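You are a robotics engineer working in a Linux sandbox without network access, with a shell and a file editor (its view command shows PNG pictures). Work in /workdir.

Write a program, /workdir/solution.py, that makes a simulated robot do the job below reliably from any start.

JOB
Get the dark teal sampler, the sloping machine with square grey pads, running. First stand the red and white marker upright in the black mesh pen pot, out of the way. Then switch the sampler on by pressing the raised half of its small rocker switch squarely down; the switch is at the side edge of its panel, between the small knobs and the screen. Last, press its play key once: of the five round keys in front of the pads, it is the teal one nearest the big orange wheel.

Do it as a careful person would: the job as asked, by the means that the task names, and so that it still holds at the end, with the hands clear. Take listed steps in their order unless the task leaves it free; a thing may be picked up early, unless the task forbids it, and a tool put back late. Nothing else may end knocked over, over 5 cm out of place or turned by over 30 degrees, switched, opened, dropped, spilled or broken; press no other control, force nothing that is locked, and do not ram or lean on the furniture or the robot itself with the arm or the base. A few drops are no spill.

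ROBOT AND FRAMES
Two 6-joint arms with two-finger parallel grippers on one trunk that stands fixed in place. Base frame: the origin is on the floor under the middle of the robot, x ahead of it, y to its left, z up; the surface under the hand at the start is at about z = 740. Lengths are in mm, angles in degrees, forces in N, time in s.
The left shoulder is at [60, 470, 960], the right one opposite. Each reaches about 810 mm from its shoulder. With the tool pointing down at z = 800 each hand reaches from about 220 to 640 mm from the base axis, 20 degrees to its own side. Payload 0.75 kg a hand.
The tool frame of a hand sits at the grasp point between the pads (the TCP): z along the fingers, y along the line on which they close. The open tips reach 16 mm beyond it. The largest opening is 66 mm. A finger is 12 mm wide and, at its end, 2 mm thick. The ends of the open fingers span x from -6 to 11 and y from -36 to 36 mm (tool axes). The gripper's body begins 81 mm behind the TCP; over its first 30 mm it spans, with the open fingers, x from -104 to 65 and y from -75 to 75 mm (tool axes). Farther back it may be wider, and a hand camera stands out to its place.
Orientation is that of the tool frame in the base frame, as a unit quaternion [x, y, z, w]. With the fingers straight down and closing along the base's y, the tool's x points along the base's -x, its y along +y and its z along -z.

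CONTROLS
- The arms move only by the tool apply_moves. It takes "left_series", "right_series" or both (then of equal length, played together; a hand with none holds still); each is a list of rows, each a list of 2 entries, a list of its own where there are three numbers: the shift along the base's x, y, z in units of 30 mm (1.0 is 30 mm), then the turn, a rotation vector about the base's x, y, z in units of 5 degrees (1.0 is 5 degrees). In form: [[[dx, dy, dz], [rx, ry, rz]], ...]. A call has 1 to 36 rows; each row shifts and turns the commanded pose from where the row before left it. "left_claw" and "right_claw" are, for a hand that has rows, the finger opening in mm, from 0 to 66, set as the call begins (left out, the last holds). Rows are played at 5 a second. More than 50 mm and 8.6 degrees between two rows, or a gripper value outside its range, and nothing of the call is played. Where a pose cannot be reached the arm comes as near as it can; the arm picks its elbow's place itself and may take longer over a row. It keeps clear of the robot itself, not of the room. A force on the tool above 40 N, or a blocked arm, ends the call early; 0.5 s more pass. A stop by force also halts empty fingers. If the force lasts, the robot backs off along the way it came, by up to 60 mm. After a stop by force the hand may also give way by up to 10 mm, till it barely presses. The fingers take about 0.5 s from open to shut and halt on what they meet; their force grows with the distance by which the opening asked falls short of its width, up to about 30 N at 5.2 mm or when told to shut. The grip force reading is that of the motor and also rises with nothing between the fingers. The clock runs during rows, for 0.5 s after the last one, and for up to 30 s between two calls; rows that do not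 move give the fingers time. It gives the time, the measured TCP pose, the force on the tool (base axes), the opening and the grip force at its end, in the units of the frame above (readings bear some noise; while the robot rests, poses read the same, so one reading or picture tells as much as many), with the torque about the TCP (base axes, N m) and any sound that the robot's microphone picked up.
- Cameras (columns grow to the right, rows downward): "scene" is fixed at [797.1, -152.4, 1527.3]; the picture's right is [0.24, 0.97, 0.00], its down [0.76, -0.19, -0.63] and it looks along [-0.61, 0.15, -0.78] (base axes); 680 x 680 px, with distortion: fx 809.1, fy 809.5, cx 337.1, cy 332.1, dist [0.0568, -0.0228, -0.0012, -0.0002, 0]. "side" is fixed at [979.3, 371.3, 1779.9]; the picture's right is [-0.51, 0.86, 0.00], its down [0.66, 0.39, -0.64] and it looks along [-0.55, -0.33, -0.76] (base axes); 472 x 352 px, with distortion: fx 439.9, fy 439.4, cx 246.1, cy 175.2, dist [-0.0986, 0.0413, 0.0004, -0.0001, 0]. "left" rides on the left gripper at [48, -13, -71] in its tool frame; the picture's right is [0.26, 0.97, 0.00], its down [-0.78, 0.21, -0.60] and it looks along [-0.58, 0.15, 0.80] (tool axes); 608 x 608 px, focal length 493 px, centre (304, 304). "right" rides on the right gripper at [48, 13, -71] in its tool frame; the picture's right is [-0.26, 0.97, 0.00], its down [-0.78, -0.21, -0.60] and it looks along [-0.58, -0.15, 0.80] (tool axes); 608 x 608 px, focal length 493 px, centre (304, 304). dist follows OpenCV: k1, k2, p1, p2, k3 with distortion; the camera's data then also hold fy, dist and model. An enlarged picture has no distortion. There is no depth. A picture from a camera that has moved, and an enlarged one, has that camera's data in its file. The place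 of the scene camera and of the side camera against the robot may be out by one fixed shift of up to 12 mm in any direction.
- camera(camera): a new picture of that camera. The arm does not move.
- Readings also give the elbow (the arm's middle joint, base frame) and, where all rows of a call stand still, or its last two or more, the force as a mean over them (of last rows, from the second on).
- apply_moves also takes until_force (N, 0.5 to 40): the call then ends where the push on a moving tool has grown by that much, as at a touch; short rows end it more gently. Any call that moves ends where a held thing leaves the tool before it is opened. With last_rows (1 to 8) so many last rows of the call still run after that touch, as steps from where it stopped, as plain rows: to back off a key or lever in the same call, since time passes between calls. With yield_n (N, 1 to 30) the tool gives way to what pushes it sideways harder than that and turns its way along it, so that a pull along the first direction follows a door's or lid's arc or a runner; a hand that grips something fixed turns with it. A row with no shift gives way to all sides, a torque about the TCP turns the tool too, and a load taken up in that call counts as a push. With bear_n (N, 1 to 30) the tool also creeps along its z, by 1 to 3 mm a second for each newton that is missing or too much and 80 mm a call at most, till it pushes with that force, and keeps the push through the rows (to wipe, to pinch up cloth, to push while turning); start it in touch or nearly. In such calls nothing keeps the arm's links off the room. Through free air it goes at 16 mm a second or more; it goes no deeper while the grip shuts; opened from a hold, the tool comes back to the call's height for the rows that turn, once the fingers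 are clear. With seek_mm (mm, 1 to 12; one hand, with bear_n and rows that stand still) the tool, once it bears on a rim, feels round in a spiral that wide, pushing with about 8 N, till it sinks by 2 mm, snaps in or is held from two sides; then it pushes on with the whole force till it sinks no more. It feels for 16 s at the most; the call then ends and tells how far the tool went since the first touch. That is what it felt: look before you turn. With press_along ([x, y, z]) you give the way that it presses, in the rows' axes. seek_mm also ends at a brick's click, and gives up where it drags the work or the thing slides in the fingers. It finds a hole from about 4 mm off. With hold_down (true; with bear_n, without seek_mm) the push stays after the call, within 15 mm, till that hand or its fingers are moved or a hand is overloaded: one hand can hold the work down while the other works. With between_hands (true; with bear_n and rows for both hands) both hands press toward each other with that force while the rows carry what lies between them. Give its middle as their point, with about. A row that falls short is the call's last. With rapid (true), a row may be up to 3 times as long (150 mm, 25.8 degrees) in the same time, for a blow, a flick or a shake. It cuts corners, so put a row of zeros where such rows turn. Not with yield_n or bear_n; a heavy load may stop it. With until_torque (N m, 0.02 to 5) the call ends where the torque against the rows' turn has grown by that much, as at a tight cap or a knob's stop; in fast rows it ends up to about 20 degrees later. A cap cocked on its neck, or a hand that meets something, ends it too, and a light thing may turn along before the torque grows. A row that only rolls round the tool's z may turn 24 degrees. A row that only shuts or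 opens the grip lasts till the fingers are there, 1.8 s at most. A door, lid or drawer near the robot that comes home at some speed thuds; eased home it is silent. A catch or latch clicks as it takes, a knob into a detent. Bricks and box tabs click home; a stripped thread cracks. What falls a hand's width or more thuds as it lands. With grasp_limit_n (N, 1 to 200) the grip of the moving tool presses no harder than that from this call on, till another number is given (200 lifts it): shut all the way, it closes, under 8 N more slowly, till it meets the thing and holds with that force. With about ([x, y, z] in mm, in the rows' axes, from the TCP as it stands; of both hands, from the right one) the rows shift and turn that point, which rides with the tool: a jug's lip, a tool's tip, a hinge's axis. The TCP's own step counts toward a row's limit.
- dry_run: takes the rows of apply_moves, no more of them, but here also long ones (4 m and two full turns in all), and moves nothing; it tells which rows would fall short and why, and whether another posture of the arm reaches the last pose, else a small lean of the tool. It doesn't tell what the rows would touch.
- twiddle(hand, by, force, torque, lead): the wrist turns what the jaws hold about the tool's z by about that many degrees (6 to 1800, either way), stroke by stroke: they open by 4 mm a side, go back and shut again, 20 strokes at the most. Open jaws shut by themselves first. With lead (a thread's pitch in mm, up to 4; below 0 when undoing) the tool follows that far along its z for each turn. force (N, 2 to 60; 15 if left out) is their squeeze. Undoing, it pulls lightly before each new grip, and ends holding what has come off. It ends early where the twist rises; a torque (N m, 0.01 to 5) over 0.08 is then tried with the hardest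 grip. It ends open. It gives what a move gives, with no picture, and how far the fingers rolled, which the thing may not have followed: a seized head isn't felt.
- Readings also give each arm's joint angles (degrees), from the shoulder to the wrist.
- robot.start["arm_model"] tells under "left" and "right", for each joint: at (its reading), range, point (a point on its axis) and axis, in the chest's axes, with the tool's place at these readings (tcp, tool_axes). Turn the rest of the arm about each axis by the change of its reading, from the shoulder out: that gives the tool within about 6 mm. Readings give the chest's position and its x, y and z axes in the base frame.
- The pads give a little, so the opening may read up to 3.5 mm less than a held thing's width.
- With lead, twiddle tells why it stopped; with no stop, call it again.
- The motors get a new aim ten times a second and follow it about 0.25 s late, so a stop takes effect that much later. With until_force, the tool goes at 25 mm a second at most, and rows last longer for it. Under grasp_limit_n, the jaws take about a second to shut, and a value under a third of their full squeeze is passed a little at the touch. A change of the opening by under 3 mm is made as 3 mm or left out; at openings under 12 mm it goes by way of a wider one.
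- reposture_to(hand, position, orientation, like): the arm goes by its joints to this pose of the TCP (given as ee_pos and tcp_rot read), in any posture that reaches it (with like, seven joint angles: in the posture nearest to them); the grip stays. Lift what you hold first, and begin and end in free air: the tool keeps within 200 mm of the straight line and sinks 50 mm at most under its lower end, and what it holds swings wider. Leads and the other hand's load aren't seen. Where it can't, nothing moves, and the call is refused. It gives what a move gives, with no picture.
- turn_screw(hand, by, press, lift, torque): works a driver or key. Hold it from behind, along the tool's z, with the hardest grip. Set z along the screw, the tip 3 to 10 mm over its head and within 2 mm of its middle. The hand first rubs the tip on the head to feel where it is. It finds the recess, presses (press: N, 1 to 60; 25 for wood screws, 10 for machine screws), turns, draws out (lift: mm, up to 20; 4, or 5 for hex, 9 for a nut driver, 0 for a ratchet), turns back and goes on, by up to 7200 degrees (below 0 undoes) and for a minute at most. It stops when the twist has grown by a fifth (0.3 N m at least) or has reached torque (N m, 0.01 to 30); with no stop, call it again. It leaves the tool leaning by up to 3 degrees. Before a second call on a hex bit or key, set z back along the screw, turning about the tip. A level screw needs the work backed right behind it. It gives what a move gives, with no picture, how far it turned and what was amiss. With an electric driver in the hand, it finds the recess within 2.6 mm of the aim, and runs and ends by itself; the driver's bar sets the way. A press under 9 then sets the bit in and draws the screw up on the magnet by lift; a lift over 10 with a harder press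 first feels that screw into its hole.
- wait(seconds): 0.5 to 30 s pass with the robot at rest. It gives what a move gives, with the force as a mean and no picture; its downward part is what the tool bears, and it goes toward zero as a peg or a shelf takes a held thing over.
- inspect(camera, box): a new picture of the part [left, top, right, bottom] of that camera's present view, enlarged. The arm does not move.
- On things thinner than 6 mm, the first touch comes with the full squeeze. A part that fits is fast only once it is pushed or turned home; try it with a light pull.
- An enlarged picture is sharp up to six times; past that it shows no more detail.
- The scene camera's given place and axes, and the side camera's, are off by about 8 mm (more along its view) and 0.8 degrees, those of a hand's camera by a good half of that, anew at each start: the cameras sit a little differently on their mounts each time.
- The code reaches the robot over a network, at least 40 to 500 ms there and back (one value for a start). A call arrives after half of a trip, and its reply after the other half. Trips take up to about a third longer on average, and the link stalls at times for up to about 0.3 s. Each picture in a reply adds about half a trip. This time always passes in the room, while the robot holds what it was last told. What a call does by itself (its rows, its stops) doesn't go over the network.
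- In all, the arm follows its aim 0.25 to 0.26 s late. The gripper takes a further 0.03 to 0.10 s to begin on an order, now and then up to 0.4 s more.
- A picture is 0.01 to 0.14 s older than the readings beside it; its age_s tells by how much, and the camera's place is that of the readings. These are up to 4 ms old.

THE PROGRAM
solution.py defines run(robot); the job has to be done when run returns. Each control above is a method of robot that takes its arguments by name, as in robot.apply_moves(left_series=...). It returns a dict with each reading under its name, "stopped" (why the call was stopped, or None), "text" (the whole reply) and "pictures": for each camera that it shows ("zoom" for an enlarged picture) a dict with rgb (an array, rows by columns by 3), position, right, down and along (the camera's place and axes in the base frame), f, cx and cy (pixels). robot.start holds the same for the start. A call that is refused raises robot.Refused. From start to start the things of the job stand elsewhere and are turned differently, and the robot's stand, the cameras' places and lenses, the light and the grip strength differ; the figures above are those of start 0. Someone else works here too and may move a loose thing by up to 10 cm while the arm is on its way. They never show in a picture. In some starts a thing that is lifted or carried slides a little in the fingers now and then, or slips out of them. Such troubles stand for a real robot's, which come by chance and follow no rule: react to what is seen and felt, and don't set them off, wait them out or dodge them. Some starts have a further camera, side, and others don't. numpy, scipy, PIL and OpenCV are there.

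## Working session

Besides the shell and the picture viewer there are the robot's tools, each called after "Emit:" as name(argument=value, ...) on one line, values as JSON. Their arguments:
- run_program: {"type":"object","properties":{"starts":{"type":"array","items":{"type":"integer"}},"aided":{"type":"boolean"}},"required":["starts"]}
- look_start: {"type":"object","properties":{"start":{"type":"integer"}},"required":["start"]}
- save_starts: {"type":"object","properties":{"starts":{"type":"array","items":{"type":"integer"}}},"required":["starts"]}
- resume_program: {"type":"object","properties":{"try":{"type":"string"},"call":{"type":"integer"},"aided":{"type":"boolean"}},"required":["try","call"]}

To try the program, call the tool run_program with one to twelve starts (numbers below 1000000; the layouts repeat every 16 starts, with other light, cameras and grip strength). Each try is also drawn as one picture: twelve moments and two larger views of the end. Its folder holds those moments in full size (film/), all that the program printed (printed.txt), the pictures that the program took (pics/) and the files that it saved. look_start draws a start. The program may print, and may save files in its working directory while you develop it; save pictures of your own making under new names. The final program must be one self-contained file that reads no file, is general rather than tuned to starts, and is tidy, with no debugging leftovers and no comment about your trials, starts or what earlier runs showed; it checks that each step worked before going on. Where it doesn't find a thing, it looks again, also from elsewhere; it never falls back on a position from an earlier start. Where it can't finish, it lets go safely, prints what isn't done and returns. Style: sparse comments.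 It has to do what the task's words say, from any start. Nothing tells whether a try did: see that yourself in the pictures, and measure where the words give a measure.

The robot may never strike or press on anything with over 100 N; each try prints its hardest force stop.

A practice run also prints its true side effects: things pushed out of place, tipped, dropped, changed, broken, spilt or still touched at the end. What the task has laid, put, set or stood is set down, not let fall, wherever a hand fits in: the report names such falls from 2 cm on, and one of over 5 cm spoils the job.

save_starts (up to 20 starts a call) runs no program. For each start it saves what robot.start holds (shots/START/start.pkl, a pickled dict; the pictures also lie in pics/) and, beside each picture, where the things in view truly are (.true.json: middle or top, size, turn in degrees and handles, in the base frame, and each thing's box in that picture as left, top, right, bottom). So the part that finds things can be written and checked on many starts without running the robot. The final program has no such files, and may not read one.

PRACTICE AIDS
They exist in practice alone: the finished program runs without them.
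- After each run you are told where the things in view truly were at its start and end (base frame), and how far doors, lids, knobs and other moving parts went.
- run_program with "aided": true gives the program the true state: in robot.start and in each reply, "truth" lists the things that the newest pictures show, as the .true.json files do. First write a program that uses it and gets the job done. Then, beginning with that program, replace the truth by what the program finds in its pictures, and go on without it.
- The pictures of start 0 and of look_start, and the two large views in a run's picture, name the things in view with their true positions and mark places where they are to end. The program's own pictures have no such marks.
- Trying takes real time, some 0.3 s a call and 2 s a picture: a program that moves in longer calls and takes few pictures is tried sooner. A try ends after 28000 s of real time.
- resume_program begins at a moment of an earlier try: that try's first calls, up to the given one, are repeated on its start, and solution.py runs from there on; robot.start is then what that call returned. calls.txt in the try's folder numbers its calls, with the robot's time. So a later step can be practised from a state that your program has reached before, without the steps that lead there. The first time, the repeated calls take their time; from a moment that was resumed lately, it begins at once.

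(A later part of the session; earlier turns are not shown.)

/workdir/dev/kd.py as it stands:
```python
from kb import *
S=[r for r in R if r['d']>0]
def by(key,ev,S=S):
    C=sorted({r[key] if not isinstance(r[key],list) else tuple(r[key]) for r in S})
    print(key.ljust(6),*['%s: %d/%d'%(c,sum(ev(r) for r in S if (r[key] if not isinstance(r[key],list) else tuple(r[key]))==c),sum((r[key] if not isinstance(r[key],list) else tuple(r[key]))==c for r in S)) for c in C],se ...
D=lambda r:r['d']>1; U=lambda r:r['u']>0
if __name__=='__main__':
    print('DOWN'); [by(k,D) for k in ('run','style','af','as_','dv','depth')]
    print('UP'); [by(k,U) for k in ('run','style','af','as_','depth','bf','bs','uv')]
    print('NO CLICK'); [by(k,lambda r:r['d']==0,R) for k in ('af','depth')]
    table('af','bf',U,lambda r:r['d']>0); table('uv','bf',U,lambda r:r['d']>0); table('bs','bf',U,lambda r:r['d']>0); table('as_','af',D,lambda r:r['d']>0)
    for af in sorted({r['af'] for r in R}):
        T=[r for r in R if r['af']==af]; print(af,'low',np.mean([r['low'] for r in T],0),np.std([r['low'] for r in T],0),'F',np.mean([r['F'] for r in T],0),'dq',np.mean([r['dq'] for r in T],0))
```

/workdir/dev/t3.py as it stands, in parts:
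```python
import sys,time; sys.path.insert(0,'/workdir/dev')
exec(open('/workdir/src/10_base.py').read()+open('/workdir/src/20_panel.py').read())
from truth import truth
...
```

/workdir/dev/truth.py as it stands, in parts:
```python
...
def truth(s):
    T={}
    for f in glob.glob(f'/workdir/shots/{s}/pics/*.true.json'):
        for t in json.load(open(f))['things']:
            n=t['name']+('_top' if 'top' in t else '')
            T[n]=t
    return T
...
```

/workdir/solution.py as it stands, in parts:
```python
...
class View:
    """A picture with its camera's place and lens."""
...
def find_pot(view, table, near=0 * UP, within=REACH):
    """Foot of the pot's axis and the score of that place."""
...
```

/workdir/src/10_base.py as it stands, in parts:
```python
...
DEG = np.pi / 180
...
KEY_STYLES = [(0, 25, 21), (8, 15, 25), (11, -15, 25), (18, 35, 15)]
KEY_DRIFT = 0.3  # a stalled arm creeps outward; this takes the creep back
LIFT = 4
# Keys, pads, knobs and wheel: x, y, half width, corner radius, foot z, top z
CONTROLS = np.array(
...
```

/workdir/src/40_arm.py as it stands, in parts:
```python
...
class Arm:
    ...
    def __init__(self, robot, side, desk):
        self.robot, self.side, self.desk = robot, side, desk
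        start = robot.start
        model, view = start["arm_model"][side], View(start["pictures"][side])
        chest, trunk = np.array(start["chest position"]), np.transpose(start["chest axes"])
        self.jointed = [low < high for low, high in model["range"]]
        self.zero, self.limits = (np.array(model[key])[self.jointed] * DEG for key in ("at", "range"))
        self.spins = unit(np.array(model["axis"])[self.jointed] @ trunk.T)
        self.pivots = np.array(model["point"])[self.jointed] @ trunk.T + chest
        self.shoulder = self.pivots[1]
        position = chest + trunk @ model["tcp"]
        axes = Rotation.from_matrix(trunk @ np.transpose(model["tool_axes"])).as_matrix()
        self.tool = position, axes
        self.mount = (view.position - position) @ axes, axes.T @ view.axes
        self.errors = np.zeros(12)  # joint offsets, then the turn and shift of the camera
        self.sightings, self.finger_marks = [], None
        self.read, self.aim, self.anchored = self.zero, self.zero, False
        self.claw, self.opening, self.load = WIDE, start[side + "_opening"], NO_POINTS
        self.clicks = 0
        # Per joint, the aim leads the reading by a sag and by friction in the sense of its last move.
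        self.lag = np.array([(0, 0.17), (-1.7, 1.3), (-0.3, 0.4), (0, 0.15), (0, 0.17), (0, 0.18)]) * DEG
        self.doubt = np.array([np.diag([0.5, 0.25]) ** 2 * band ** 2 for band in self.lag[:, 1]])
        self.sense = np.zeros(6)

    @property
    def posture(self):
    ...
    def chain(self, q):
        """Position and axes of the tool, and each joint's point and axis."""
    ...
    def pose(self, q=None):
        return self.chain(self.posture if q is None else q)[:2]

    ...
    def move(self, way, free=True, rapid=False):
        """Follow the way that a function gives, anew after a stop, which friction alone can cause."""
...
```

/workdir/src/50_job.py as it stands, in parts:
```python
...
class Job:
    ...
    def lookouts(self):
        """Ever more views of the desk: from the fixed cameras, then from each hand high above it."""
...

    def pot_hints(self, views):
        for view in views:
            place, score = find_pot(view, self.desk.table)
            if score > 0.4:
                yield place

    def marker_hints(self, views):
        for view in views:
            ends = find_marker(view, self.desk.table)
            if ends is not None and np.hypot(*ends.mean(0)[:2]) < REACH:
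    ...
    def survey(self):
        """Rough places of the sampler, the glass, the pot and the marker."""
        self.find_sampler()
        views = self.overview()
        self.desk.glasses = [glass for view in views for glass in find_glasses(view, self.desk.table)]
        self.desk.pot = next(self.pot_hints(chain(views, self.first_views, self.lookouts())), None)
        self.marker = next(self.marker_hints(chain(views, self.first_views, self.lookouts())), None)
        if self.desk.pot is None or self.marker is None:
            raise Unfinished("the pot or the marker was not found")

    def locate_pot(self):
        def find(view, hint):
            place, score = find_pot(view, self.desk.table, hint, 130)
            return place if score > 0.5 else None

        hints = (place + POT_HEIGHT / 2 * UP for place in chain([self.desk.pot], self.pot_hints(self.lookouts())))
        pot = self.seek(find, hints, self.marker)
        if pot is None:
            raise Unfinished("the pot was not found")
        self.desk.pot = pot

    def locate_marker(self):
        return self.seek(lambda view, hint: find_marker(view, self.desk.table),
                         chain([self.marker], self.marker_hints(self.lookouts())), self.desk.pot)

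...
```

Emit:
run_program(starts=[9,7,4,106,2,13], aided=true)

```text
start 9: the program ran to its end; ended at 1422 s after 638 calls; force stops 0; side effects: none; picture: runs/042_start9/film.png
truly, at the start (base frame, mm): marker pen middle [253.0, 185.0, 749.0], turned -110.0 degrees; pen pot top [368.0, 230.0, 744.0], turned -116.0 degrees; sampler power switch middle [618.0, 67.0, 822.0], turned to -12.0 degrees (shut -12.0, open 12.0); sampler play key middle [564.0, -146.0, 807.0], slid to -0.0 (shut 0.0, open 2.0); pen pot middle [368.0, 230.0, 789.0], turned -116.0 degrees; sampler bar key middle [516.0, -46.0, 806.0], slid to -0.0 (shut 0.0, open 2.0); sampler step key middle [525.0, -66.0, 806.0], slid to -0.0 (shut 0.0, open 2.0); sampler tap key middle [535.0, -85.0, 806.0], slid to -0.0 (shut 0.0, open 2.0); drinking glass middle [516.0, 286.0, 799.0], turned -90.0 degrees; sampler tempo wheel middle [514.0, 0.0, 814.0], turned to 90.0 degrees (shut 0.0, open 270.0); sampler undo key middle [544.0, -105.0, 806.0], slid to -0.0 (shut 0.0, open 2.0); sampler loop key middle [540.0, -35.0, 808.0], slid to -0.0 (shut 0.0, open 2.0); sampler song key middle [549.0, -55.0, 808.0], slid to -0.0 (shut 0.0, open 2.0); sampler trim key middle [558.0, -75.0, 808.0], slid to -0.0 (shut 0.0, open 2.0); sampler load key middle [567.0, -94.0, 808.0], slid to -0.0 (shut 0.0, open 2.0); computer mouse scroll wheel middle [392.0, 421.0, 767.0], turned to -0.0 degrees (shut 0.0, open 360.0)
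truly, at the end (base frame, mm): marker pen middle [253.0, 185.0, 749.0], turned -110.0 degrees; pen pot top [368.0, 230.0, 744.0], turned -116.0 degrees; sampler power switch middle [618.0, 67.0, 822.0], turned to -12.0 degrees (shut -12.0, open 12.0); sampler play key middle [564.0, -146.0, 807.0], slid to -0.0 (shut 0.0, open 2.0); sampler stop key middle [581.0, -182.0, 807.0], slid to -0.0 (shut 0.0, open 2.0); sampler pad two middle [626.0, -161.0, 812.0], slid to -0.0 (shut 0.0, open 2.0); sampler pad one middle [609.0, -125.0, 812.0], slid to -0.0 (shut 0.0, open 2.0); sampler record key middle [598.0, -218.0, 807.0], slid to -0.0 (shut 0.0, open 2.0); sampler pad three middle [643.0, -197.0, 812.0], slid to -0.0 (shut 0.0, open 2.0); sampler load key middle [567.0, -94.0, 808.0], slid to -0.0 (shut 0.0, open 2.0); sampler undo key middle [544.0, -105.0, 806.0], slid to -0.0 (shut 0.0, open 2.0); sampler pad seven middle [666.0, -142.0, 817.0], slid to -0.0 (shut 0.0, open 2.0); sampler pad six middle [649.0, -106.0, 817.0], slid to -0.0 (shut 0.0, open 2.0); sampler trim key middle [558.0, -75.0, 808.0], slid to -0.0 (shut 0.0, open 2.0); sampler pad eight middle [683.0, -178.0, 817.0], slid to -0.0 (shut 0.0, open 2.0); sampler tap key middle [535.0, -85.0, 806.0], slid to -0.0 (shut 0.0, open 2.0)
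truly, parts that move: sampler power switch turns from -12 (shut) to 12 (open) degrees: -12 at the start, -12 to -12 on the way, -12 at the end; sampler play key slides from 0 (shut) to 2 (open) mm: -0 at the start, -0 to 2 on the way, -0 at the end; sampler bar key slides from 0 (shut) to 2 (open) mm: -0 at the start, -0 to -0 on the way, -0 at the end; sampler step key slides from 0 (shut) to 2 (open) mm: -0 at the start, -0 to -0 on the way, -0 at the end; sampler tap key slides from 0 (shut) to 2 (open) mm: -0 at the start, -0 to -0 on the way, -0 at the end; sampler tempo wheel turns from 0 (shut) to 270 (open) degrees: 90 at the start, 90 to 90 on the way, 90 at the end; sampler undo key slides from 0 (shut) to 2 (open) mm: -0 at the start, -0 to -0 on the way, -0 at the end; sampler loop key slides from 0 (shut) to 2 (open) mm: -0 at the start, -0 to -0 on the way, -0 at the end
calls 1 pics 0 cpu 14

start 7: the program ran to its end; ended at 1532 s after 631 calls; force stops 0; side effects: none; picture: runs/042_start7/film.png
truly, at the start (base frame, mm): marker pen middle [354.0, 106.0, 749.0], turned 163.0 degrees; sampler power switch middle [618.0, -33.0, 822.0], turned to -12.0 degrees (shut -12.0, open 12.0); sampler play key middle [564.0, -246.0, 807.0], slid to -0.0 (shut 0.0, open 2.0); sampler tempo wheel middle [514.0, -100.0, 814.0], turned to 90.0 degrees (shut 0.0, open 270.0); sampler bar key middle [516.0, -146.0, 806.0], slid to -0.0 (shut 0.0, open 2.0); sampler step key middle [525.0, -166.0, 806.0], slid to -0.0 (shut 0.0, open 2.0); sampler tap key middle [535.0, -186.0, 806.0], slid to -0.0 (shut 0.0, open 2.0); sampler loop key middle [539.0, -135.0, 808.0], slid to -0.0 (shut 0.0, open 2.0); sampler song key middle [549.0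, -155.0, 808.0], slid to -0.0 (shut 0.0, open 2.0); sampler undo key middle [544.0, -206.0, 806.0], slid to -0.0 (shut 0.0, open 2.0); sampler trim key middle [558.0, -175.0, 808.0], slid to -0.0 (shut 0.0, open 2.0); sampler load key middle [567.0, -195.0, 808.0], slid to -0.0 (shut 0.0, open 2.0); sampler record gain knob middle [563.0, -59.0, 823.0], turned to 135.0 degrees (shut 0.0, open 270.0); pen pot middle [246.0, 290.0, 789.0], turned 100.0 degrees; sampler volume knob middle [579.0, -92.0, 823.0], turned to 135.0 degrees (shut 0.0, open 270.0); sampler attack slider middle [588.0, -127.0, 820.0], slid to 8.0 (shut 0.0, open 50.0)
truly, at the end (base frame, mm): marker pen middle [354.0, 106.0, 749.0], turned 163.0 degrees; sampler power switch middle [618.0, -33.0, 822.0], turned to -12.0 degrees (shut -12.0, open 12.0); sampler play key middle [564.0, -246.0, 807.0], slid to -0.0 (shut 0.0, open 2.0); sampler stop key middle [581.0, -282.0, 807.0], slid to -0.0 (shut 0.0, open 2.0); sampler pad two middle [626.0, -261.0, 812.0], slid to -0.0 (shut 0.0, open 2.0); sampler pad one middle [609.0, -225.0, 812.0], slid to -0.0 (shut 0.0, open 2.0); sampler record key middle [597.0, -318.0, 807.0], slid to -0.0 (shut 0.0, open 2.0); sampler pad three middle [643.0, -297.0, 812.0], slid to -0.0 (shut 0.0, open 2.0); sampler pad seven middle [666.0, -242.0, 817.0], slid to -0.0 (shut 0.0, open 2.0); sampler pad six middle [649.0, -206.0, 817.0], slid to -0.0 (shut 0.0, open 2.0); sampler save key middle [614.0, -355.0, 807.0], slid to -0.0 (shut 0.0, open 2.0); sampler pad four middle [659.0, -334.0, 812.0], slid to -0.0 (shut 0.0, open 2.0); sampler pad eight middle [683.0, -279.0, 817.0], slid to -0.0 (shut 0.0, open 2.0); sampler filter slider middle [629.0,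 -165.0, 822.0], slid to 29.8 (shut 0.0, open 50.0); sampler decay slider middle [595.0, -152.0, 819.0], slid to 3.8 (shut 0.0, open 50.0); sampler middle [650.0, -208.0, 811.0], turned -65.0 degrees
truly, parts that move: sampler power switch turns from -12 (shut) to 12 (open) degrees: -12 at the start, -12 to -12 on the way, -12 at the end; sampler play key slides from 0 (shut) to 2 (open) mm: -0 at the start, -0 to 2 on the way, -0 at the end; sampler tempo wheel turns from 0 (shut) to 270 (open) degrees: 90 at the start, 90 to 90 on the way, 90 at the end; sampler bar key slides from 0 (shut) to 2 (open) mm: -0 at the start, -0 to -0 on the way, -0 at the end; sampler step key slides from 0 (shut) to 2 (open) mm: -0 at the start, -0 to -0 on the way, -0 at the end; sampler tap key slides from 0 (shut) to 2 (open) mm: -0 at the start, -0 to -0 on the way, -0 at the end; sampler loop key slides from 0 (shut) to 2 (open) mm: -0 at the start, -0 to -0 on the way, -0 at the end; sampler song key slides from 0 (shut) to 2 (open) mm: -0 at the start, -0 to -0 on the way, -0 at the end
calls 1 pics 0 cpu 16

start 4: the program ran to its end; ended at 1297 s after 647 calls; force stops 0; side effects: none; picture: runs/042_start4/film.png
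truly, at the start (base frame, mm): marker pen middle [288.0, -66.0, 749.0], turned 31.0 degrees; sampler power switch middle [484.0, -389.0, 822.0], turned to -12.0 degrees (shut -12.0, open 12.0); sampler play key middle [296.0, -502.0, 807.0], slid to -0.0 (shut 0.0, open 2.0); looper track four key middle [577.0, -573.0, 993.0], slid to -0.0 (shut 0.0, open 2.0); sampler decay slider middle [384.0, -457.0, 819.0], slid to 4.0 (shut 0.0, open 50.0); sampler attack slider middle [397.0, -434.0, 820.0], slid to 8.0 (shut 0.0, open 50.0); sampler filter slider middle [400.0, -491.0, 822.0], slid to 30.0 (shut 0.0, open 50.0); sampler volume knob middle [415.0, -404.0, 823.0], turned to 135.0 degrees (shut 0.0, open 270.0); sampler tune knob middle [462.0, -421.0, 828.0], turned to 135.0 degrees (shut 0.0, open 270.0); looper track three key middle [640.0, -503.0, 993.0], slid to -0.0 (shut 0.0, open 2.0); sampler song key middle [349.0, -427.0, 808.0], slid to -0.0 (shut 0.0, open 2.0); sampler trim key middle [342.0, -447.0, 808.0], slid to -0.0 (shut 0.0, open 2.0); sampler record gain knob middle [428.0, -369.0, 823.0], turned to 135.0 degrees (shut 0.0, open 270.0); sampler loop key middle [357.0, -406.0, 808.0], slid to -0.0 (shut 0.0, open 2.0); sampler load key middle [334.0, -468.0, 808.0], slid to -0.0 (shut 0.0, open 2.0); sampler decay reset key middle [456.0, -484.0, 820.0], slid to -0.0 (shut 0.0, open 2.0)
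truly, at the end (base frame, mm): marker pen middle [288.0, -66.0, 749.0], turned 31.0 degrees; pen pot top [512.0, -55.0, 744.0], turned 41.0 degrees; sampler power switch middle [484.0, -389.0, 822.0], turned to -12.0 degrees (shut -12.0, open 12.0); sampler play key middle [296.0, -502.0, 807.0], slid to -0.0 (shut 0.0, open 2.0); sampler stop key middle [282.0, -539.0, 807.0], slid to -0.0 (shut 0.0, open 2.0); sampler undo key middle [310.0, -459.0, 806.0], slid to -0.0 (shut 0.0, open 2.0); sampler load key middle [334.0, -468.0, 808.0], slid to -0.0 (shut 0.0, open 2.0); sampler pad one middle [342.0, -519.0, 812.0], slid to -0.0 (shut 0.0, open 2.0); sampler tap key middle [318.0, -438.0, 806.0], slid to -0.0 (shut 0.0, open 2.0); sampler pad two middle [329.0, -556.0, 812.0], slid to -0.0 (shut 0.0, open 2.0); sampler record key middle [268.0, -577.0, 807.0], slid to -0.0 (shut 0.0, open 2.0); sampler trim key middle [342.0, -447.0, 808.0], slid to -0.0 (shut 0.0, open 2.0); sampler step key middle [325.0, -418.0, 806.0], slid to -0.0 (shut 0.0, open 2.0); sampler pad three middle [315.0, -594.0, 812.0], slid to -0.0 (shut 0.0, open 2.0); sampler song key middle [350.0, -427.0, 808.0], slid to -0.0 (shut 0.0, open 2.0); sampler pad six middle [384.0, -534.0, 817.0], slid to -0.0 (shut 0.0, open 2.0)
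truly, parts that move: sampler power switch turns from -12 (shut) to 12 (open) degrees: -12 at the start, -12 to -12 on the way, -12 at the end; sampler play key slides from 0 (shut) to 2 (open) mm: -0 at the start, -0 to 2 on the way, -0 at the end; looper track four key slides from 0 (shut) to 2 (open) mm: -0 at the start, -0 to -0 on the way, -0 at the end; sampler decay slider slides from 0 (shut) to 50 (open) mm: 4 at the start, 3.8 to 4 on the way, 3.8 at the end; sampler attack slider slides from 0 (shut) to 50 (open) mm: 8 at the start, 7.9 to 8 on the way, 7.9 at the end; sampler filter slider slides from 0 (shut) to 50 (open) mm: 30 at the start, 29.9 to 30 on the way, 29.9 at the end; sampler volume knob turns from 0 (shut) to 270 (open) degrees: 135 at the start, 135 to 135 on the way, 135 at the end; sampler tune knob turns from 0 (shut) to 270 (open) degrees: 135 at the start, 135 to 135 on the way, 135 at the end
calls 1 pics 0 cpu 19

start 106: the program ran to its end; ended at 1355 s after 648 calls; force stops 0; side effects: none; picture: runs/042_start106/film.png
truly, at the start (base frame, mm): marker pen middle [278.0, 63.0, 749.0], turned 19.0 degrees; pen pot top [235.0, 211.0, 744.0], turned 51.0 degrees; sampler power switch middle [568.0, -33.0, 822.0], turned to -12.0 degrees (shut -12.0, open 12.0); sampler play key middle [514.0, -246.0, 807.0], slid to -0.0 (shut 0.0, open 2.0); sampler tempo wheel middle [464.0, -100.0, 814.0], turned to 90.0 degrees (shut 0.0, open 270.0); sampler bar key middle [466.0, -146.0, 806.0], slid to -0.0 (shut 0.0, open 2.0); sampler step key middle [475.0, -166.0, 806.0], slid to -0.0 (shut 0.0, open 2.0); sampler loop key middle [490.0, -135.0, 808.0], slid to -0.0 (shut 0.0, open 2.0); sampler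 tap key middle [485.0, -185.0, 806.0], slid to -0.0 (shut 0.0, open 2.0); sampler song key middle [499.0, -155.0, 808.0], slid to -0.0 (shut 0.0, open 2.0); sampler undo key middle [494.0, -205.0, 806.0], slid to -0.0 (shut 0.0, open 2.0); sampler record gain knob middle [513.0, -58.0, 823.0], turned to 135.0 degrees (shut 0.0, open 270.0); sampler trim key middle [508.0, -175.0, 808.0], slid to -0.0 (shut 0.0, open 2.0); sampler volume knob middle [529.0, -92.0, 823.0], turned to 135.0 degrees (shut 0.0, open 270.0); sampler attack slider middle [538.0, -127.0, 820.0], slid to 8.0 (shut 0.0, open 50.0); sampler load key middle [517.0, -194.0, 808.0], slid to -0.0 (shut 0.0, open 2.0)
truly, at the end (base frame, mm): marker pen middle [278.0, 63.0, 749.0], turned 19.0 degrees; pen pot top [235.0, 211.0, 744.0], turned 51.0 degrees; sampler power switch middle [568.0, -33.0, 822.0], turned to -12.0 degrees (shut -12.0, open 12.0); sampler play key middle [514.0, -246.0, 807.0], slid to -0.0 (shut 0.0, open 2.0); sampler stop key middle [531.0, -282.0, 807.0], slid to -0.0 (shut 0.0, open 2.0); sampler pad two middle [576.0, -261.0, 812.0], slid to -0.0 (shut 0.0, open 2.0); sampler pad one middle [559.0, -225.0, 812.0], slid to -0.0 (shut 0.0, open 2.0); sampler record key middle [548.0, -318.0, 807.0], slid to -0.0 (shut 0.0, open 2.0); sampler undo key middle [494.0, -205.0, 806.0], slid to -0.0 (shut 0.0, open 2.0); sampler load key middle [517.0, -194.0, 808.0], slid to -0.0 (shut 0.0, open 2.0); sampler pad three middle [593.0, -297.0, 812.0], slid to -0.0 (shut 0.0, open 2.0); sampler tap key middle [485.0, -185.0, 806.0], slid to -0.0 (shut 0.0, open 2.0); sampler pad seven middle [616.0, -242.0, 817.0], slid to -0.0 (shut 0.0, open 2.0); sampler trim key middle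 [508.0, -175.0, 808.0], slid to -0.0 (shut 0.0, open 2.0); sampler pad six middle [599.0, -206.0, 817.0], slid to -0.0 (shut 0.0, open 2.0); sampler save key middle [564.0, -355.0, 807.0], slid to -0.0 (shut 0.0, open 2.0)
truly, parts that move: sampler power switch turns from -12 (shut) to 12 (open) degrees: -12 at the start, -12 to -12 on the way, -12 at the end; sampler play key slides from 0 (shut) to 2 (open) mm: -0 at the start, -0 to 2 on the way, -0 at the end; sampler tempo wheel turns from 0 (shut) to 270 (open) degrees: 90 at the start, 90 to 90 on the way, 90 at the end; sampler bar key slides from 0 (shut) to 2 (open) mm: -0 at the start, -0 to -0 on the way, -0 at the end; sampler step key slides from 0 (shut) to 2 (open) mm: -0 at the start, -0 to -0 on the way, -0 at the end; sampler loop key slides from 0 (shut) to 2 (open) mm: -0 at the start, -0 to -0 on the way, -0 at the end; sampler tap key slides from 0 (shut) to 2 (open) mm: -0 at the start, -0 to -0 on the way, -0 at the end; sampler song key slides from 0 (shut) to 2 (open) mm: -0 at the start, -0 to -0 on the way, -0 at the end
calls 1 pics 0 cpu 16

start 2: the program ran to its end; ended at 1271 s after 638 calls; force stops 0; side effects: none; picture: runs/042_start2/film.png
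truly, at the start (base frame, mm): marker pen middle [304.0, 139.0, 749.0], turned -158.0 degrees; pen pot top [305.0, 251.0, 744.0], turned 153.0 degrees; sampler power switch middle [568.0, 17.0, 822.0], turned to -12.0 degrees (shut -12.0, open 12.0); sampler play key middle [514.0, -196.0, 807.0], slid to -0.0 (shut 0.0, open 2.0); pen pot middle [305.0, 251.0, 789.0], turned 153.0 degrees; sampler tempo wheel middle [464.0, -50.0, 814.0], turned to 90.0 degrees (shut 0.0, open 270.0); sampler bar key middle [466.0, -96.0, 806.0], slid to -0.0 (shut 0.0, open 2.0); sampler step key middle [475.0, -116.0, 806.0], slid to -0.0 (shut 0.0, open 2.0); sampler loop key middle [489.0, -85.0, 808.0], slid to -0.0 (shut 0.0, open 2.0); sampler tap key middle [485.0, -136.0, 806.0], slid to -0.0 (shut 0.0, open 2.0); sampler song key middle [499.0, -105.0, 808.0], slid to -0.0 (shut 0.0, open 2.0); drinking glass middle [466.0, 236.0, 799.0], turned -90.0 degrees; sampler record gain knob middle [513.0, -9.0, 823.0], turned to 135.0 degrees (shut 0.0, open 270.0); sampler undo key middle [494.0, -155.0, 806.0], slid to -0.0 (shut 0.0, open 2.0); sampler trim key middle [508.0, -125.0, 808.0], slid to -0.0 (shut 0.0, open 2.0); sampler volume knob middle [529.0, -42.0, 823.0], turned to 135.0 degrees (shut 0.0, open 270.0)
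truly, at the end (base frame, mm): marker pen middle [304.0, 139.0, 749.0], turned -158.0 degrees; pen pot top [305.0, 251.0, 744.0], turned 153.0 degrees; sampler power switch middle [568.0, 17.0, 822.0], turned to -12.0 degrees (shut -12.0, open 12.0); sampler play key middle [514.0, -196.0, 807.0], slid to -0.0 (shut 0.0, open 2.0); sampler undo key middle [494.0, -155.0, 806.0], slid to -0.0 (shut 0.0, open 2.0); sampler load key middle [517.0, -145.0, 808.0], slid to -0.0 (shut 0.0, open 2.0); sampler tap key middle [485.0, -136.0, 806.0], slid to -0.0 (shut 0.0, open 2.0); sampler trim key middle [508.0, -125.0, 808.0], slid to -0.0 (shut 0.0, open 2.0); sampler pad one middle [559.0, -175.0, 812.0], slid to -0.0 (shut 0.0, open 2.0); sampler step key middle [475.0, -116.0, 806.0], slid to -0.0 (shut 0.0, open 2.0); sampler stop key middle [531.0, -232.0, 807.0], slid to -0.0 (shut 0.0, open 2.0); sampler song key middle [499.0, -105.0, 808.0], slid to -0.0 (shut 0.0, open 2.0); sampler decay slider middle [545.0, -102.0, 819.0], slid to 3.9 (shut 0.0, open 50.0); sampler pad two middle [576.0, -211.0, 812.0], slid to -0.0 (shut 0.0, open 2.0); sampler filter slider middle [579.0, -115.0, 822.0], slid to 29.9 (shut 0.0, open 50.0); sampler bar key middle [466.0, -96.0, 806.0], slid to -0.0 (shut 0.0, open 2.0)
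truly, parts that move: sampler power switch turns from -12 (shut) to 12 (open) degrees: -12 at the start, -12 to -12 on the way, -12 at the end; sampler play key slides from 0 (shut) to 2 (open) mm: -0 at the start, -0 to 2 on the way, -0 at the end; sampler tempo wheel turns from 0 (shut) to 270 (open) degrees: 90 at the start, 90 to 90 on the way, 90 at the end; sampler bar key slides from 0 (shut) to 2 (open) mm: -0 at the start, -0 to -0 on the way, -0 at the end; sampler step key slides from 0 (shut) to 2 (open) mm: -0 at the start, -0 to -0 on the way, -0 at the end; sampler loop key slides from 0 (shut) to 2 (open) mm: -0 at the start, -0 to -0 on the way, -0 at the end; sampler tap key slides from 0 (shut) to 2 (open) mm: -0 at the start, -0 to -0 on the way, -0 at the end; sampler song key slides from 0 (shut) to 2 (open) mm: -0 at the start, -0 to -0 on the way, -0 at the end
calls 1 pics 0 cpu 16

start 13: the program ran to its end; ended at 1473 s after 626 calls; force stops 0; side effects: none; picture: runs/042_start13/film.png
truly, at the start (base frame, mm): marker pen middle [351.0, 47.0, 749.0], turned -10.0 degrees; pen pot top [411.0, 141.0, 744.0], turned 76.0 degrees; sampler power switch middle [618.0, -33.0, 822.0], turned to -12.0 degrees (shut -12.0, open 12.0); sampler play key middle [564.0, -246.0, 807.0], slid to -0.0 (shut 0.0, open 2.0); pen pot middle [411.0, 141.0, 789.0], turned 76.0 degrees; drinking glass middle [516.0, 186.0, 799.0], turned -90.0 degrees; computer mouse scroll wheel middle [392.0, 321.0, 767.0], turned to -0.0 degrees (shut 0.0, open 360.0); computer mouse middle [365.0, 319.0, 761.0], turned -92.0 degrees; sampler tempo wheel middle [514.0, -100.0, 814.0], turned to 90.0 degrees (shut 0.0, open 270.0); sampler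 bar key middle [516.0, -146.0, 806.0], slid to -0.0 (shut 0.0, open 2.0); sampler step key middle [525.0, -166.0, 806.0], slid to -0.0 (shut 0.0, open 2.0); sampler tap key middle [535.0, -185.0, 806.0], slid to -0.0 (shut 0.0, open 2.0); sampler loop key middle [540.0, -135.0, 808.0], slid to -0.0 (shut 0.0, open 2.0); sampler record gain knob middle [563.0, -58.0, 823.0], turned to 135.0 degrees (shut 0.0, open 270.0); sampler undo key middle [544.0, -205.0, 806.0], slid to -0.0 (shut 0.0, open 2.0); sampler song key middle [549.0, -155.0, 808.0], slid to -0.0 (shut 0.0, open 2.0)
truly, at the end (base frame, mm): marker pen middle [351.0, 47.0, 749.0], turned -10.0 degrees; pen pot top [411.0, 141.0, 744.0], turned 76.0 degrees; sampler power switch middle [618.0, -33.0, 822.0], turned to -12.0 degrees (shut -12.0, open 12.0); sampler play key middle [564.0, -246.0, 807.0], slid to -0.0 (shut 0.0, open 2.0); sampler undo key middle [544.0, -205.0, 806.0], slid to -0.0 (shut 0.0, open 2.0); sampler load key middle [567.0, -194.0, 808.0], slid to -0.0 (shut 0.0, open 2.0); sampler tap key middle [535.0, -185.0, 806.0], slid to -0.0 (shut 0.0, open 2.0); sampler trim key middle [558.0, -174.0, 808.0], slid to -0.0 (shut 0.0, open 2.0); sampler pad one middle [609.0, -225.0, 812.0], slid to -0.0 (shut 0.0, open 2.0); sampler step key middle [525.0, -165.0, 806.0], slid to -0.0 (shut 0.0, open 2.0); sampler song key middle [549.0, -155.0, 808.0], slid to -0.0 (shut 0.0, open 2.0); sampler decay slider middle [595.0, -152.0, 819.0], slid to 3.8 (shut 0.0, open 50.0); sampler stop key middle [581.0, -282.0, 807.0], slid to -0.0 (shut 0.0, open 2.0); sampler pad two middle [626.0, -261.0, 812.0], slid to -0.0 (shut 0.0, open 2.0); sampler filter slider middle [629.0, -164.0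, 822.0], slid to 29.8 (shut 0.0, open 50.0); sampler bar key middle [516.0, -146.0, 806.0], slid to -0.0 (shut 0.0, open 2.0)
truly, parts that move: sampler power switch turns from -12 (shut) to 12 (open) degrees: -12 at the start, -12 to -12 on the way, -12 at the end; sampler play key slides from 0 (shut) to 2 (open) mm: -0 at the start, -0 to 2 on the way, -0 at the end; computer mouse scroll wheel turns from 0 (shut) to 360 (open) degrees: -0 at the start, -0 to -0 on the way, -0 at the end; sampler tempo wheel turns from 0 (shut) to 270 (open) degrees: 90 at the start, 90 to 90 on the way, 90 at the end; sampler bar key slides from 0 (shut) to 2 (open) mm: -0 at the start, -0 to -0 on the way, -0 at the end; sampler step key slides from 0 (shut) to 2 (open) mm: -0 at the start, -0 to -0 on the way, -0 at the end; sampler tap key slides from 0 (shut) to 2 (open) mm: -0 at the start, -0 to -0 on the way, -0 at the end; sampler loop key slides from 0 (shut) to 2 (open) mm: -0 at the start, -0 to -0 on the way, -0 at the end
calls 1 pics 0 cpu 16
```

```bash
cd /workdir/dev; python3 -c "
import sys; sys.argv=['x','042']
from kd import *
print('DOWN'); [by(k,D) for k in ('run','af','depth')]
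print('UP'); [by(k,U) for k in ('run','af','depth','lift')]
print('NONE'); [by(k,lambda r:r['d']==0,R) for k in ('run','af','depth')]
print('tries',collections.Counter(r['tries'] for r in R),'st',sum(r['st'] for r in R))
for run in sorted({r['run'] for r in R}):
    T=[r for r in R if r['run']==run]
    print(run,'low',np.mean([np.subtract(r['low'],0) for r in T],0),np.std([r['low'] for r in T],0),'F',np.mean([r['F'] for r in T],0),'end',np.mean([r['end'] for r in T if r['lift']==4],0),np.min([r['end'][2] for r in T]), 'tries %.2f'%np.mean([r['tries'] for r in T]))
for af in (0.22,0.3,0.4):
    T=[r for r in R if r['af']==af]; print(af,np.mean([r['low'] for r in T],0),np.std([r['low'] for r in T],0),np.mean([r['F'] for r in T],0),'tries %.2f'%np.mean([r['tries'] for r in T]))
for r in R:
    if r['d']!=1 or r['u']: print(r['run'],r['rep'],r['af'],r['depth'],r['lift'],'d',r['d'],'u',r['u'],np.array(r['low']),np.array(r['F']))
"
```

```text
DOWN
run     042_start106: 1/96  042_start13: 0/96  042_start2: 1/95  042_start4: 4/96  042_start7: 0/96  042_start9: 1/96
af      0.22: 2/208  0.3: 0/166  0.4: 5/201
depth   5: 1/268  6.5: 6/307
UP
run     042_start106: 0/96  042_start13: 0/96  042_start2: 0/95  042_start4: 0/96  042_start7: 0/96  042_start9: 0/96
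af      0.22: 0/208  0.3: 0/166  0.4: 0/201
depth   5: 0/268  6.5: 0/307
lift    4: 0/294  7: 0/281
NONE
run     042_start106: 0/96  042_start13: 0/96  042_start2: 1/96  042_start4: 0/96  042_start7: 0/96  042_start9: 0/96
af      0.22: 0/208  0.3: 0/166  0.4: 1/202
depth   5: 1/269  6.5: 0/307
tries Counter({1: 566, 2: 10}) st 0
042_start106 low [ 0.   1.4 -1. ] [3.3 9.2 3.5] F [ 1.8  0.7 10.1] end [12.1  2.4 32.4] 24.377838988781786 tries 1.04
042_start13 low [ -4.  -14.5   3.9] [ 7.6 26.7 10.2] F [ 4.7 -0.7  8.8] end [  9.2 -12.6  39.4] 31.287187083597406 tries 1.00
042_start2 low [ 0.6 -0.1 -2.1] [1.1 1.3 0.3] F [ 3.  -1.   8.6] end [12.8 -1.6 32.2] 26.658247054331223 tries 1.00
042_start4 low [ 0.9 -1.3 -1.8] [1.4 1.3 0.3] F [ 3.2 -3.4 22.8] end [10.4 -5.6 12.4] 9.719806499465951 tries 1.03
042_start7 low [ -8.5 -30.   10.4] [ 9.7 31.4 12.1] F [ 5.1 -0.3  9.5] end [  3.1 -30.1  46.5] 32.62943614733313 tries 1.00
042_start9 low [ 0.5  0.  -1.8] [1.3 1.2 0.3] F [3.9 0.9 8.6] end [13.   0.3 37.5] 31.965238104574908 tries 1.03
0.22 [-1.9 -7.9  1.5] [ 6.5 21.5  8.4] [ 2.3 -0.5 11.4] tries 1.03
0.3 [-1.7 -7.1  1.3] [ 6.3 20.9  8.1] [ 3.8 -0.7 11.6] tries 1.01
0.4 [-1.6 -7.2  1. ] [ 6.1 19.8  7.7] [ 4.8 -0.7 11.2] tries 1.01
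042_start106 92 0.4 6.5 4 d 2 u 0 [-1.8 -1.5 -1.4] [1.1 0.  9.3]
042_start2 83 0.4 5 4 d 0 u 0 [ 2.2  0.2 -0.5] [ 3.8 -1.   5.7]
042_start2 88 0.22 6.5 7 d 2 u 0 [-0.2 -1.4 -2.3] [ 2.8 -1.3  9.2]
042_start4 15 0.22 6.5 7 d 2 u 0 [ 3.2 -1.7 -1.8] [ 0.6 -1.8 25.6]
042_start4 28 0.4 6.5 4 d 2 u 0 [-1.1 -0.1 -1.6] [ 5.1 -1.  19. ]
042_start4 44 0.4 6.5 4 d 2 u 0 [-0.2 -0.7 -2. ] [-0.3 -3.4 27. ]
042_start4 61 0.4 6.5 7 d 2 u 0 [ 0.9 -3.2 -1.9] [ 3.9 -2.  24.4]
042_start9 12 0.4 5 7 d 2 u 0 [ 0.5 -1.2 -1.4] [2.3 0.1 6.1]
```

```bash
cd /workdir; python3 - <<'E'
def sub(path, old, new):
    s=open(path).read(); assert s.count(old)==1,(path,old,s.count(old)); open(path,'w').write(s.replace(old,new))
A='src/40_arm.py'; J='src/50_job.py'; B='src/10_base.py'
sub(A,'''        self.sense = np.zeros(6)
        self.move(lambda: [self.posture - [0, LIFT * DEG, 0, 0, 0, 0]], free=False, rapid=True)
''','''        self.sense, reach = np.zeros(6), np.linalg.norm((self.pose()[0] - self.shoulder)[:2])
        self.move(lambda: [self.posture - [0, 42 / reach, 0, 0, 0, 0]], free=False, rapid=True)
''')
sub(B,'''KEY_DRIFT = 0.3  # a stalled arm creeps outward; this takes the creep back
LIFT = 4
''','''KEY_DRIFT = 0.28  # aimed this much toward the shoulder, the soft arm pushes without rubbing
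''')
E
./build.sh; ls shots | tr '\n' ' '; echo; ls runs/035_start100/pics | head -12; cat runs/035_start100/calls.txt | head -12; ls shots/0 shots/0/pics; cat dev/truth.py | head -40
```

```text
1283 solution.py
0 1 10 11 12 13 14 15 16 17 18 19 2 20 21 22 23 24 25 26 27 28 29 3 30 31 36 4 5 52 6 68 7 8 84 9 
000_left.json
000_left.png
000_right.json
000_right.png
000_scene.json
000_scene.png
000_side.json
000_side.png
008_scene.json
008_scene.png
009_side.json
009_side.png
1 1.4 s reposture_to
2 9.5 s apply_moves
3 11.2 s apply_moves
4 12.3 s reposture_to
5 15.5 s apply_moves
6 15.9 s camera
7 16.5 s camera
8 22.6 s apply_moves
9 23.0 s camera
10 31.9 s apply_moves
11 33.4 s apply_moves
12 33.8 s camera
shots/0:
pics
start.pkl

shots/0/pics:
000_left.json
000_left.png
000_left.true.json
000_right.json
000_right.png
000_right.true.json
000_scene.json
000_scene.png
000_scene.true.json
000_side.json
000_side.png
000_side.true.json
import json,glob,pickle,numpy as np
def truth(s):
    T={}
    for f in glob.glob(f'/workdir/shots/{s}/pics/*.true.json'):
        for t in json.load(open(f))['things']:
            n=t['name']+('_top' if 'top' in t else '')
            T[n]=t
    return T
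if __name__=='__main__':
    names=set()
    for s in range(16):
        T=truth(s); names|=set(T)
        d=pickle.load(open(f'shots/{s}/start.pkl','rb'))
        m=T.get('marker pen');p=T.get('pen pot');sw=T.get('sampler power switch');k=T.get('sampler play key');w=T.get('sampler tempo wheel')
        print(s,'M',m and (m['centre'],m['yaw'],m['size']),'P',p and (p['centre'],p['size']))
        print('    SW',sw and (sw['centre'],sw['handles'],sw['axis'],sw['now']),'K',k and (k['handles'],k['axis']),'W',w and w['handles'])
        print('    L',d['left_ee_pos'],d['left_opening'],'R',d['right_ee_pos'],d['right_opening'],d['chest position'],d['arm_model']['left']['point'][1])
    print(names)
```

```bash
cd /workdir; cat > dev/z1.py <<'E'
import sys,glob,json,re,os
sys.path.insert(0,'/workdir'); sys.path.insert(0,'/workdir/dev')
from solution import *
from truth import truth
from PIL import Image
np.set_printoptions(suppress=True,precision=0,linewidth=200)
def load(f):
    d=json.load(open(f[:-4]+'.json')); d=dict(d); d['rgb']=np.array(Image.open(f).convert('RGB')); return d
POT={}
for s in range(32):
    T=truth(s); p=T.get('pen pot') or T.get('pen pot_top')
    if p: POT[s%16]=np.array(p.get('centre') or p.get('top'))
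if __name__=='__main__':
  print(json.load(open('runs/035_start100/pics/008_scene.json')).keys())
  for run in sorted(glob.glob('runs/03[0-7]_start*')):
    s=int(run.split('start')[1]); o=[]
    fs=sorted(glob.glob(run+'/pics/*_s[ci]*.png'))
    fs=[f for f in fs if not os.path.basename(f).startswith('000')][:2]+[f for f in sorted(glob.glob(run+'/pics/000*.png'))]
    for f in fs:
        v=View(load(f)); p,sc=find_pot(v,740.)
        if p is None: continue
        e=np.linalg.norm((p-POT[s%16])[:2])
        o.append('%s %.2f %s'%(os.path.basename(f)[:-4].replace('000_','0').replace('00','')[:6],sc,'ok' if e<35 else 'X%d,%d'%tuple(p[:2])))
    print(run[5:].ljust(13),POT[s%16][:2],' | '.join(o))
E
python3 dev/z1.py 2>&1 | cut -c1-200
```

```text
dict_keys(['position', 'right', 'down', 'along', 'f', 'cx', 'cy', 'fy', 'dist', 'model', 'age_s'])
030_start15   [317. 171.] 7_scen 0.75 ok | 8_side 0.34 X653,173 | 0left 0.95 ok | 0right 0.32 X473,-134 | 0scene 0.75 ok | 0side 0.34 X650,176
030_start31   [317. 171.] 7_scen 0.71 ok | 8_side 0.58 ok | 0left 0.88 ok | 0right 0.30 X476,-130 | 0scene 0.71 ok | 0side 0.58 ok
031_start21   [401. 235.] 7_scen 0.62 ok | 8_side 0.73 ok | 0left 0.42 X454,239 | 0right 0.31 X564,-146 | 0scene 0.61 ok | 0side 0.68 ok
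031_start24   [278. 234.] 7_scen 0.68 ok | 8_side 0.47 ok | 0left 0.29 X286,320 | 0right 0.33 X413,-98 | 0scene 0.68 ok | 0side 0.47 ok
031_start25   [368. 230.] 7_scen 0.63 ok | 8_side 0.68 ok | 0left 0.69 ok | 0right 0.29 X661,-152 | 0scene 0.50 ok | 0side 0.68 ok
031_start36   [512. -55.] 3_scen 0.49 ok | 4_side 0.55 ok | 0left 0.29 X528,338 | 0right 0.29 X526,-355 | 0scene 0.49 ok | 0side 0.55 ok
032_start21   [401. 235.] 7_scen 0.62 ok | 8_side 0.73 ok | 0left 0.42 X454,239 | 0right 0.31 X564,-146 | 0scene 0.61 ok | 0side 0.68 ok
032_start24   [278. 234.] 7_scen 0.68 ok | 8_side 0.47 ok | 0left 0.29 X286,320 | 0right 0.33 X413,-98 | 0scene 0.68 ok | 0side 0.47 ok
032_start25   [368. 230.] 7_scen 0.65 ok | 8_side 0.68 ok | 0left 0.69 ok | 0right 0.29 X661,-152 | 0scene 0.50 ok | 0side 0.68 ok
032_start36   [512. -55.] 3_scen 0.49 ok | 4_side 0.55 ok | 0left 0.29 X528,338 | 0right 0.29 X526,-355 | 0scene 0.49 ok | 0side 0.55 ok
033_start15   [317. 171.] 7_scen 0.75 ok | 8_side 0.34 X653,173 | 0left 0.95 ok | 0right 0.32 X473,-134 | 0scene 0.75 ok | 0side 0.34 X650,176
033_start21   [401. 235.] 7_scen 0.62 ok | 8_side 0.73 ok | 0left 0.42 X454,239 | 0right 0.31 X564,-146 | 0scene 0.61 ok | 0side 0.68 ok
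033_start22   [238. 241.] 7_scen 0.39 ok | 8_side 0.40 ok | 0left 0.31 X326,352 | 0right 0.32 X420,-75 | 0scene 0.40 ok | 0side 0.39 ok
033_start23   [246. 290.] 7_scen 0.66 X217,265 | 8_side 0.33 X450,91 | 0left 0.48 ok | 0right 0.36 X596,-197 | 0scene 0.67 X217,265 | 0side 0.24 ok
033_start25   [368. 230.] 7_scen 0.63 ok | 8_side 0.68 ok | 0left 0.69 ok | 0right 0.29 X661,-152 | 0scene 0.50 ok | 0side 0.68 ok
033_start36   [512. -55.] 3_scen 0.49 ok | 4_side 0.55 ok | 0left 0.29 X528,338 | 0right 0.29 X526,-355 | 0scene 0.49 ok | 0side 0.55 ok
034_start26   [235. 211.] 7_scen 0.44 ok | 8_side 0.34 X631,223 | 0left 0.67 ok | 0right 0.30 X552,-238 | 0scene 0.44 ok | 0side 0.34 X632,224
034_start27   [398. 262.] 7_scen 0.69 ok | 8_side 0.37 ok | 0left 0.38 ok | 0right 0.36 X669,-128 | 0scene 0.71 ok | 0side 0.36 ok
034_start28   [283. 266.] 7_scen 0.59 ok | 8_side 0.45 ok | 0left 0.82 ok | 0right 0.34 X649,-122 | 0scene 0.59 ok | 0side 0.45 ok
034_start29   [411. 141.] 7_scen 0.33 X622,-197 | 8_side 0.50 ok | 0left 0.71 ok | 0right 0.31 X459,-106 | 0scene 0.33 X622,-197 | 0side 0.50 ok
034_start30   [310. 177.] 7_scen 0.70 ok | 8_side 0.65 ok | 0left 0.53 ok | 0right 0.32 X466,-126 | 0scene 0.70 ok | 0side 0.66 ok
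034_start32   [332. 196.] 7_scen 0.72 ok | 8_side 0.70 ok | 0left 0.87 ok | 0right 0.30 X614,-232 | 0scene 0.73 ok | 0side 0.70 ok
034_start33   [265. 255.] 7_scen 0.53 ok | 8_side 0.42 ok | 0left 0.57 ok | 0right 0.26 X608,-119 | 0scene 0.53 ok | 0side 0.41 ok
034_start34   [305. 251.] 7_scen 0.70 ok | 8_side 0.36 X620,209 | 0left 0.71 ok | 0right 0.35 X583,-140 | 0scene 0.70 ok | 0side 0.36 X624,208
035_start100  [512. -55.] 8_scen 0.74 ok | 9_side 0.26 ok | 0left 0.54 ok | 0right 0.32 X299,-499 | 0scene 0.74 ok | 0side 0.27 X277,-602
035_start101  [401. 235.] 7_scen 0.73 ok | 8_side 0.34 X373,271 | 0left 0.45 X460,241 | 0right 0.34 X602,-259 | 0scene 0.74 ok | 0side 0.33 X374,271
035_start102  [238. 241.] 7_scen 0.44 ok | 8_side 0.32 X611,207 | 0left 0.35 X326,315 | 0right 0.31 X568,-181 | 0scene 0.44 ok | 0side 0.32 X542,-169
035_start103  [246. 290.] 7_scen 0.52 ok | 8_side 0.35 ok | 0left 0.49 ok | 0right 0.30 X464,-135 | 0scene 0.52 ok | 0side 0.34 ok
035_start104  [278. 234.] 7_scen 0.59 ok | 8_side 0.48 ok | 0left 0.30 X495,162 | 0right 0.30 X471,-57 | 0scene 0.59 ok | 0side 0.43 X569,-240
035_start105  [368. 230.] 7_scen 0.75 ok | 8_side 0.54 ok | 0left 0.68 ok | 0right 0.27 X659,-158 | 0scene 0.75 ok | 0side 0.53 ok
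035_start111  [317. 171.] 7_scen 0.67 ok | 8_side 0.52 ok | 0left 0.91 ok | 0right 0.30 X477,-117 | 0scene 0.67 ok | 0side 0.52 ok
035_start115  [272. 219.] 7_scen 0.52 ok | 8_side 0.58 ok | 0left 0.30 X321,305 | 0right 0.29 X434,-115 | 0scene 0.52 ok | 0side 0.58 ok
036_start106  [235. 211.] 7_scen 0.43 X613,211 | 8_side 0.37 X624,241 | 0left 0.73 ok | 0right 0.27 X423,-115 | 0scene 0.40 X613,211 | 0side 0.37 X624,241
036_start107  [398. 262.] 7_scen 0.65 ok | 8_side 0.37 ok | 0left 0.55 ok | 0right 0.37 X668,-121 | 0scene 0.67 ok | 0side 0.37 ok
036_start108  [283. 266.] 7_scen 0.59 ok | 8_side 0.57 ok | 0left 0.29 X365,376 | 0right 0.32 X542,-20 | 0scene 0.59 ok | 0side 0.55 ok
036_start109  [411. 141.] 7_scen 0.77 ok | 8_side 0.56 ok | 0left 0.73 ok | 0right 0.31 X460,-107 | 0scene 0.77 ok | 0side 0.56 ok
036_start110  [310. 177.] 7_scen 0.65 ok | 8_side 0.53 ok | 0left 0.91 ok | 0right 0.32 X463,-118 | 0scene 0.65 ok | 0side 0.42 ok
036_start112  [332. 196.] 7_scen 0.73 ok | 8_side 0.63 ok | 0left 0.81 ok | 0right 0.33 X536,-186 | 0scene 0.72 ok | 0side 0.63 ok
036_start113  [265. 255.] 7_scen 0.47 ok | 8_side 0.30 ok | 0left 0.81 ok | 0right 0.25 X592,-237 | 0scene 0.47 ok | 0side 0.32 ok
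036_start114  [305. 251.] 7_scen 0.74 ok | 8_side 0.45 ok | 0left 0.75 ok | 0right 0.36 X615,-123 | 0scene 0.74 ok | 0side 0.45 ok
037_start106  [235. 211.] 7_scen 0.43 X613,211 | 8_side 0.37 X624,241 | 0left 0.73 ok | 0right 0.27 X423,-115 | 0scene 0.40 X613,211 | 0side 0.37 X624,241
037_start107  [398. 262.] 7_scen 0.65 ok | 8_side 0.37 ok | 0left 0.55 ok | 0right 0.37 X668,-121 | 0scene 0.67 ok | 0side 0.37 ok
037_start110  [310. 177.] 7_scen 0.65 ok | 8_side 0.53 ok | 0left 0.91 ok | 0right 0.32 X463,-118 | 0scene 0.65 ok | 0side 0.42 ok
037_start114  [305. 251.] 7_scen 0.74 ok | 8_side 0.45 ok | 0left 0.75 ok | 0right 0.36 X615,-123 | 0scene 0.74 ok | 0side 0.45 ok
```

```bash
cd /workdir; python3 - <<'E'
def sub(path, old, new):
    s=open(path).read(); assert s.count(old)==1,(path,old,s.count(old)); open(path,'w').write(s.replace(old,new))
J='src/50_job.py'
sub(J,'''    def pot_hints(self, views):
        for view in views:
            place, score = find_pot(view, self.desk.table)
            if score > 0.4:
                yield place

    def marker_hints(self, views):
        for view in views:
''','''    def pot_hints(self, views=()):
        """Likely places of the pot: from the given views, best first, and then from ever new ones."""
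        known = sorted((find_pot(view, self.desk.table) for view in views), key=lambda hint: -hint[1])
        for place, score in chain(known, (find_pot(view, self.desk.table) for view in self.lookouts())):
            if score > 0.4:
                yield place

    def marker_hints(self, views=()):
        for view in chain(views, self.lookouts()):
''')
sub(J,'''        self.desk.pot = next(self.pot_hints(chain(views, self.first_views, self.lookouts())), None)
        self.marker = next(self.marker_hints(chain(views, self.first_views, self.lookouts())), None)
''','''        self.desk.pot = next(self.pot_hints(views + self.first_views), None)
        self.marker = next(self.marker_hints(views + self.first_views), None)
''')
sub(J,'''self.pot_hints(self.lookouts())))''','''self.pot_hints()))''')
sub(J,'''self.marker_hints(self.lookouts())), self.desk.pot)''','''self.marker_hints()), self.desk.pot)''')
E
./build.sh dev/spy.py; cat dev/n.sh
```

```text
1373 solution.py
#!/bin/bash
# n.sh run from to
grep -v "reply \[\]" /workdir/runs/$1/notes.txt | sed 's/ band .*//; s/  */ /g' | grep -v "^#[0-9]* t=[0-9]* \(fit\|sightings\|fingers\)" | awk -v a=$2 -v b=$3 '{n=substr($1,2)+0} n>=a && n<=b' | cut -c1-190
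```

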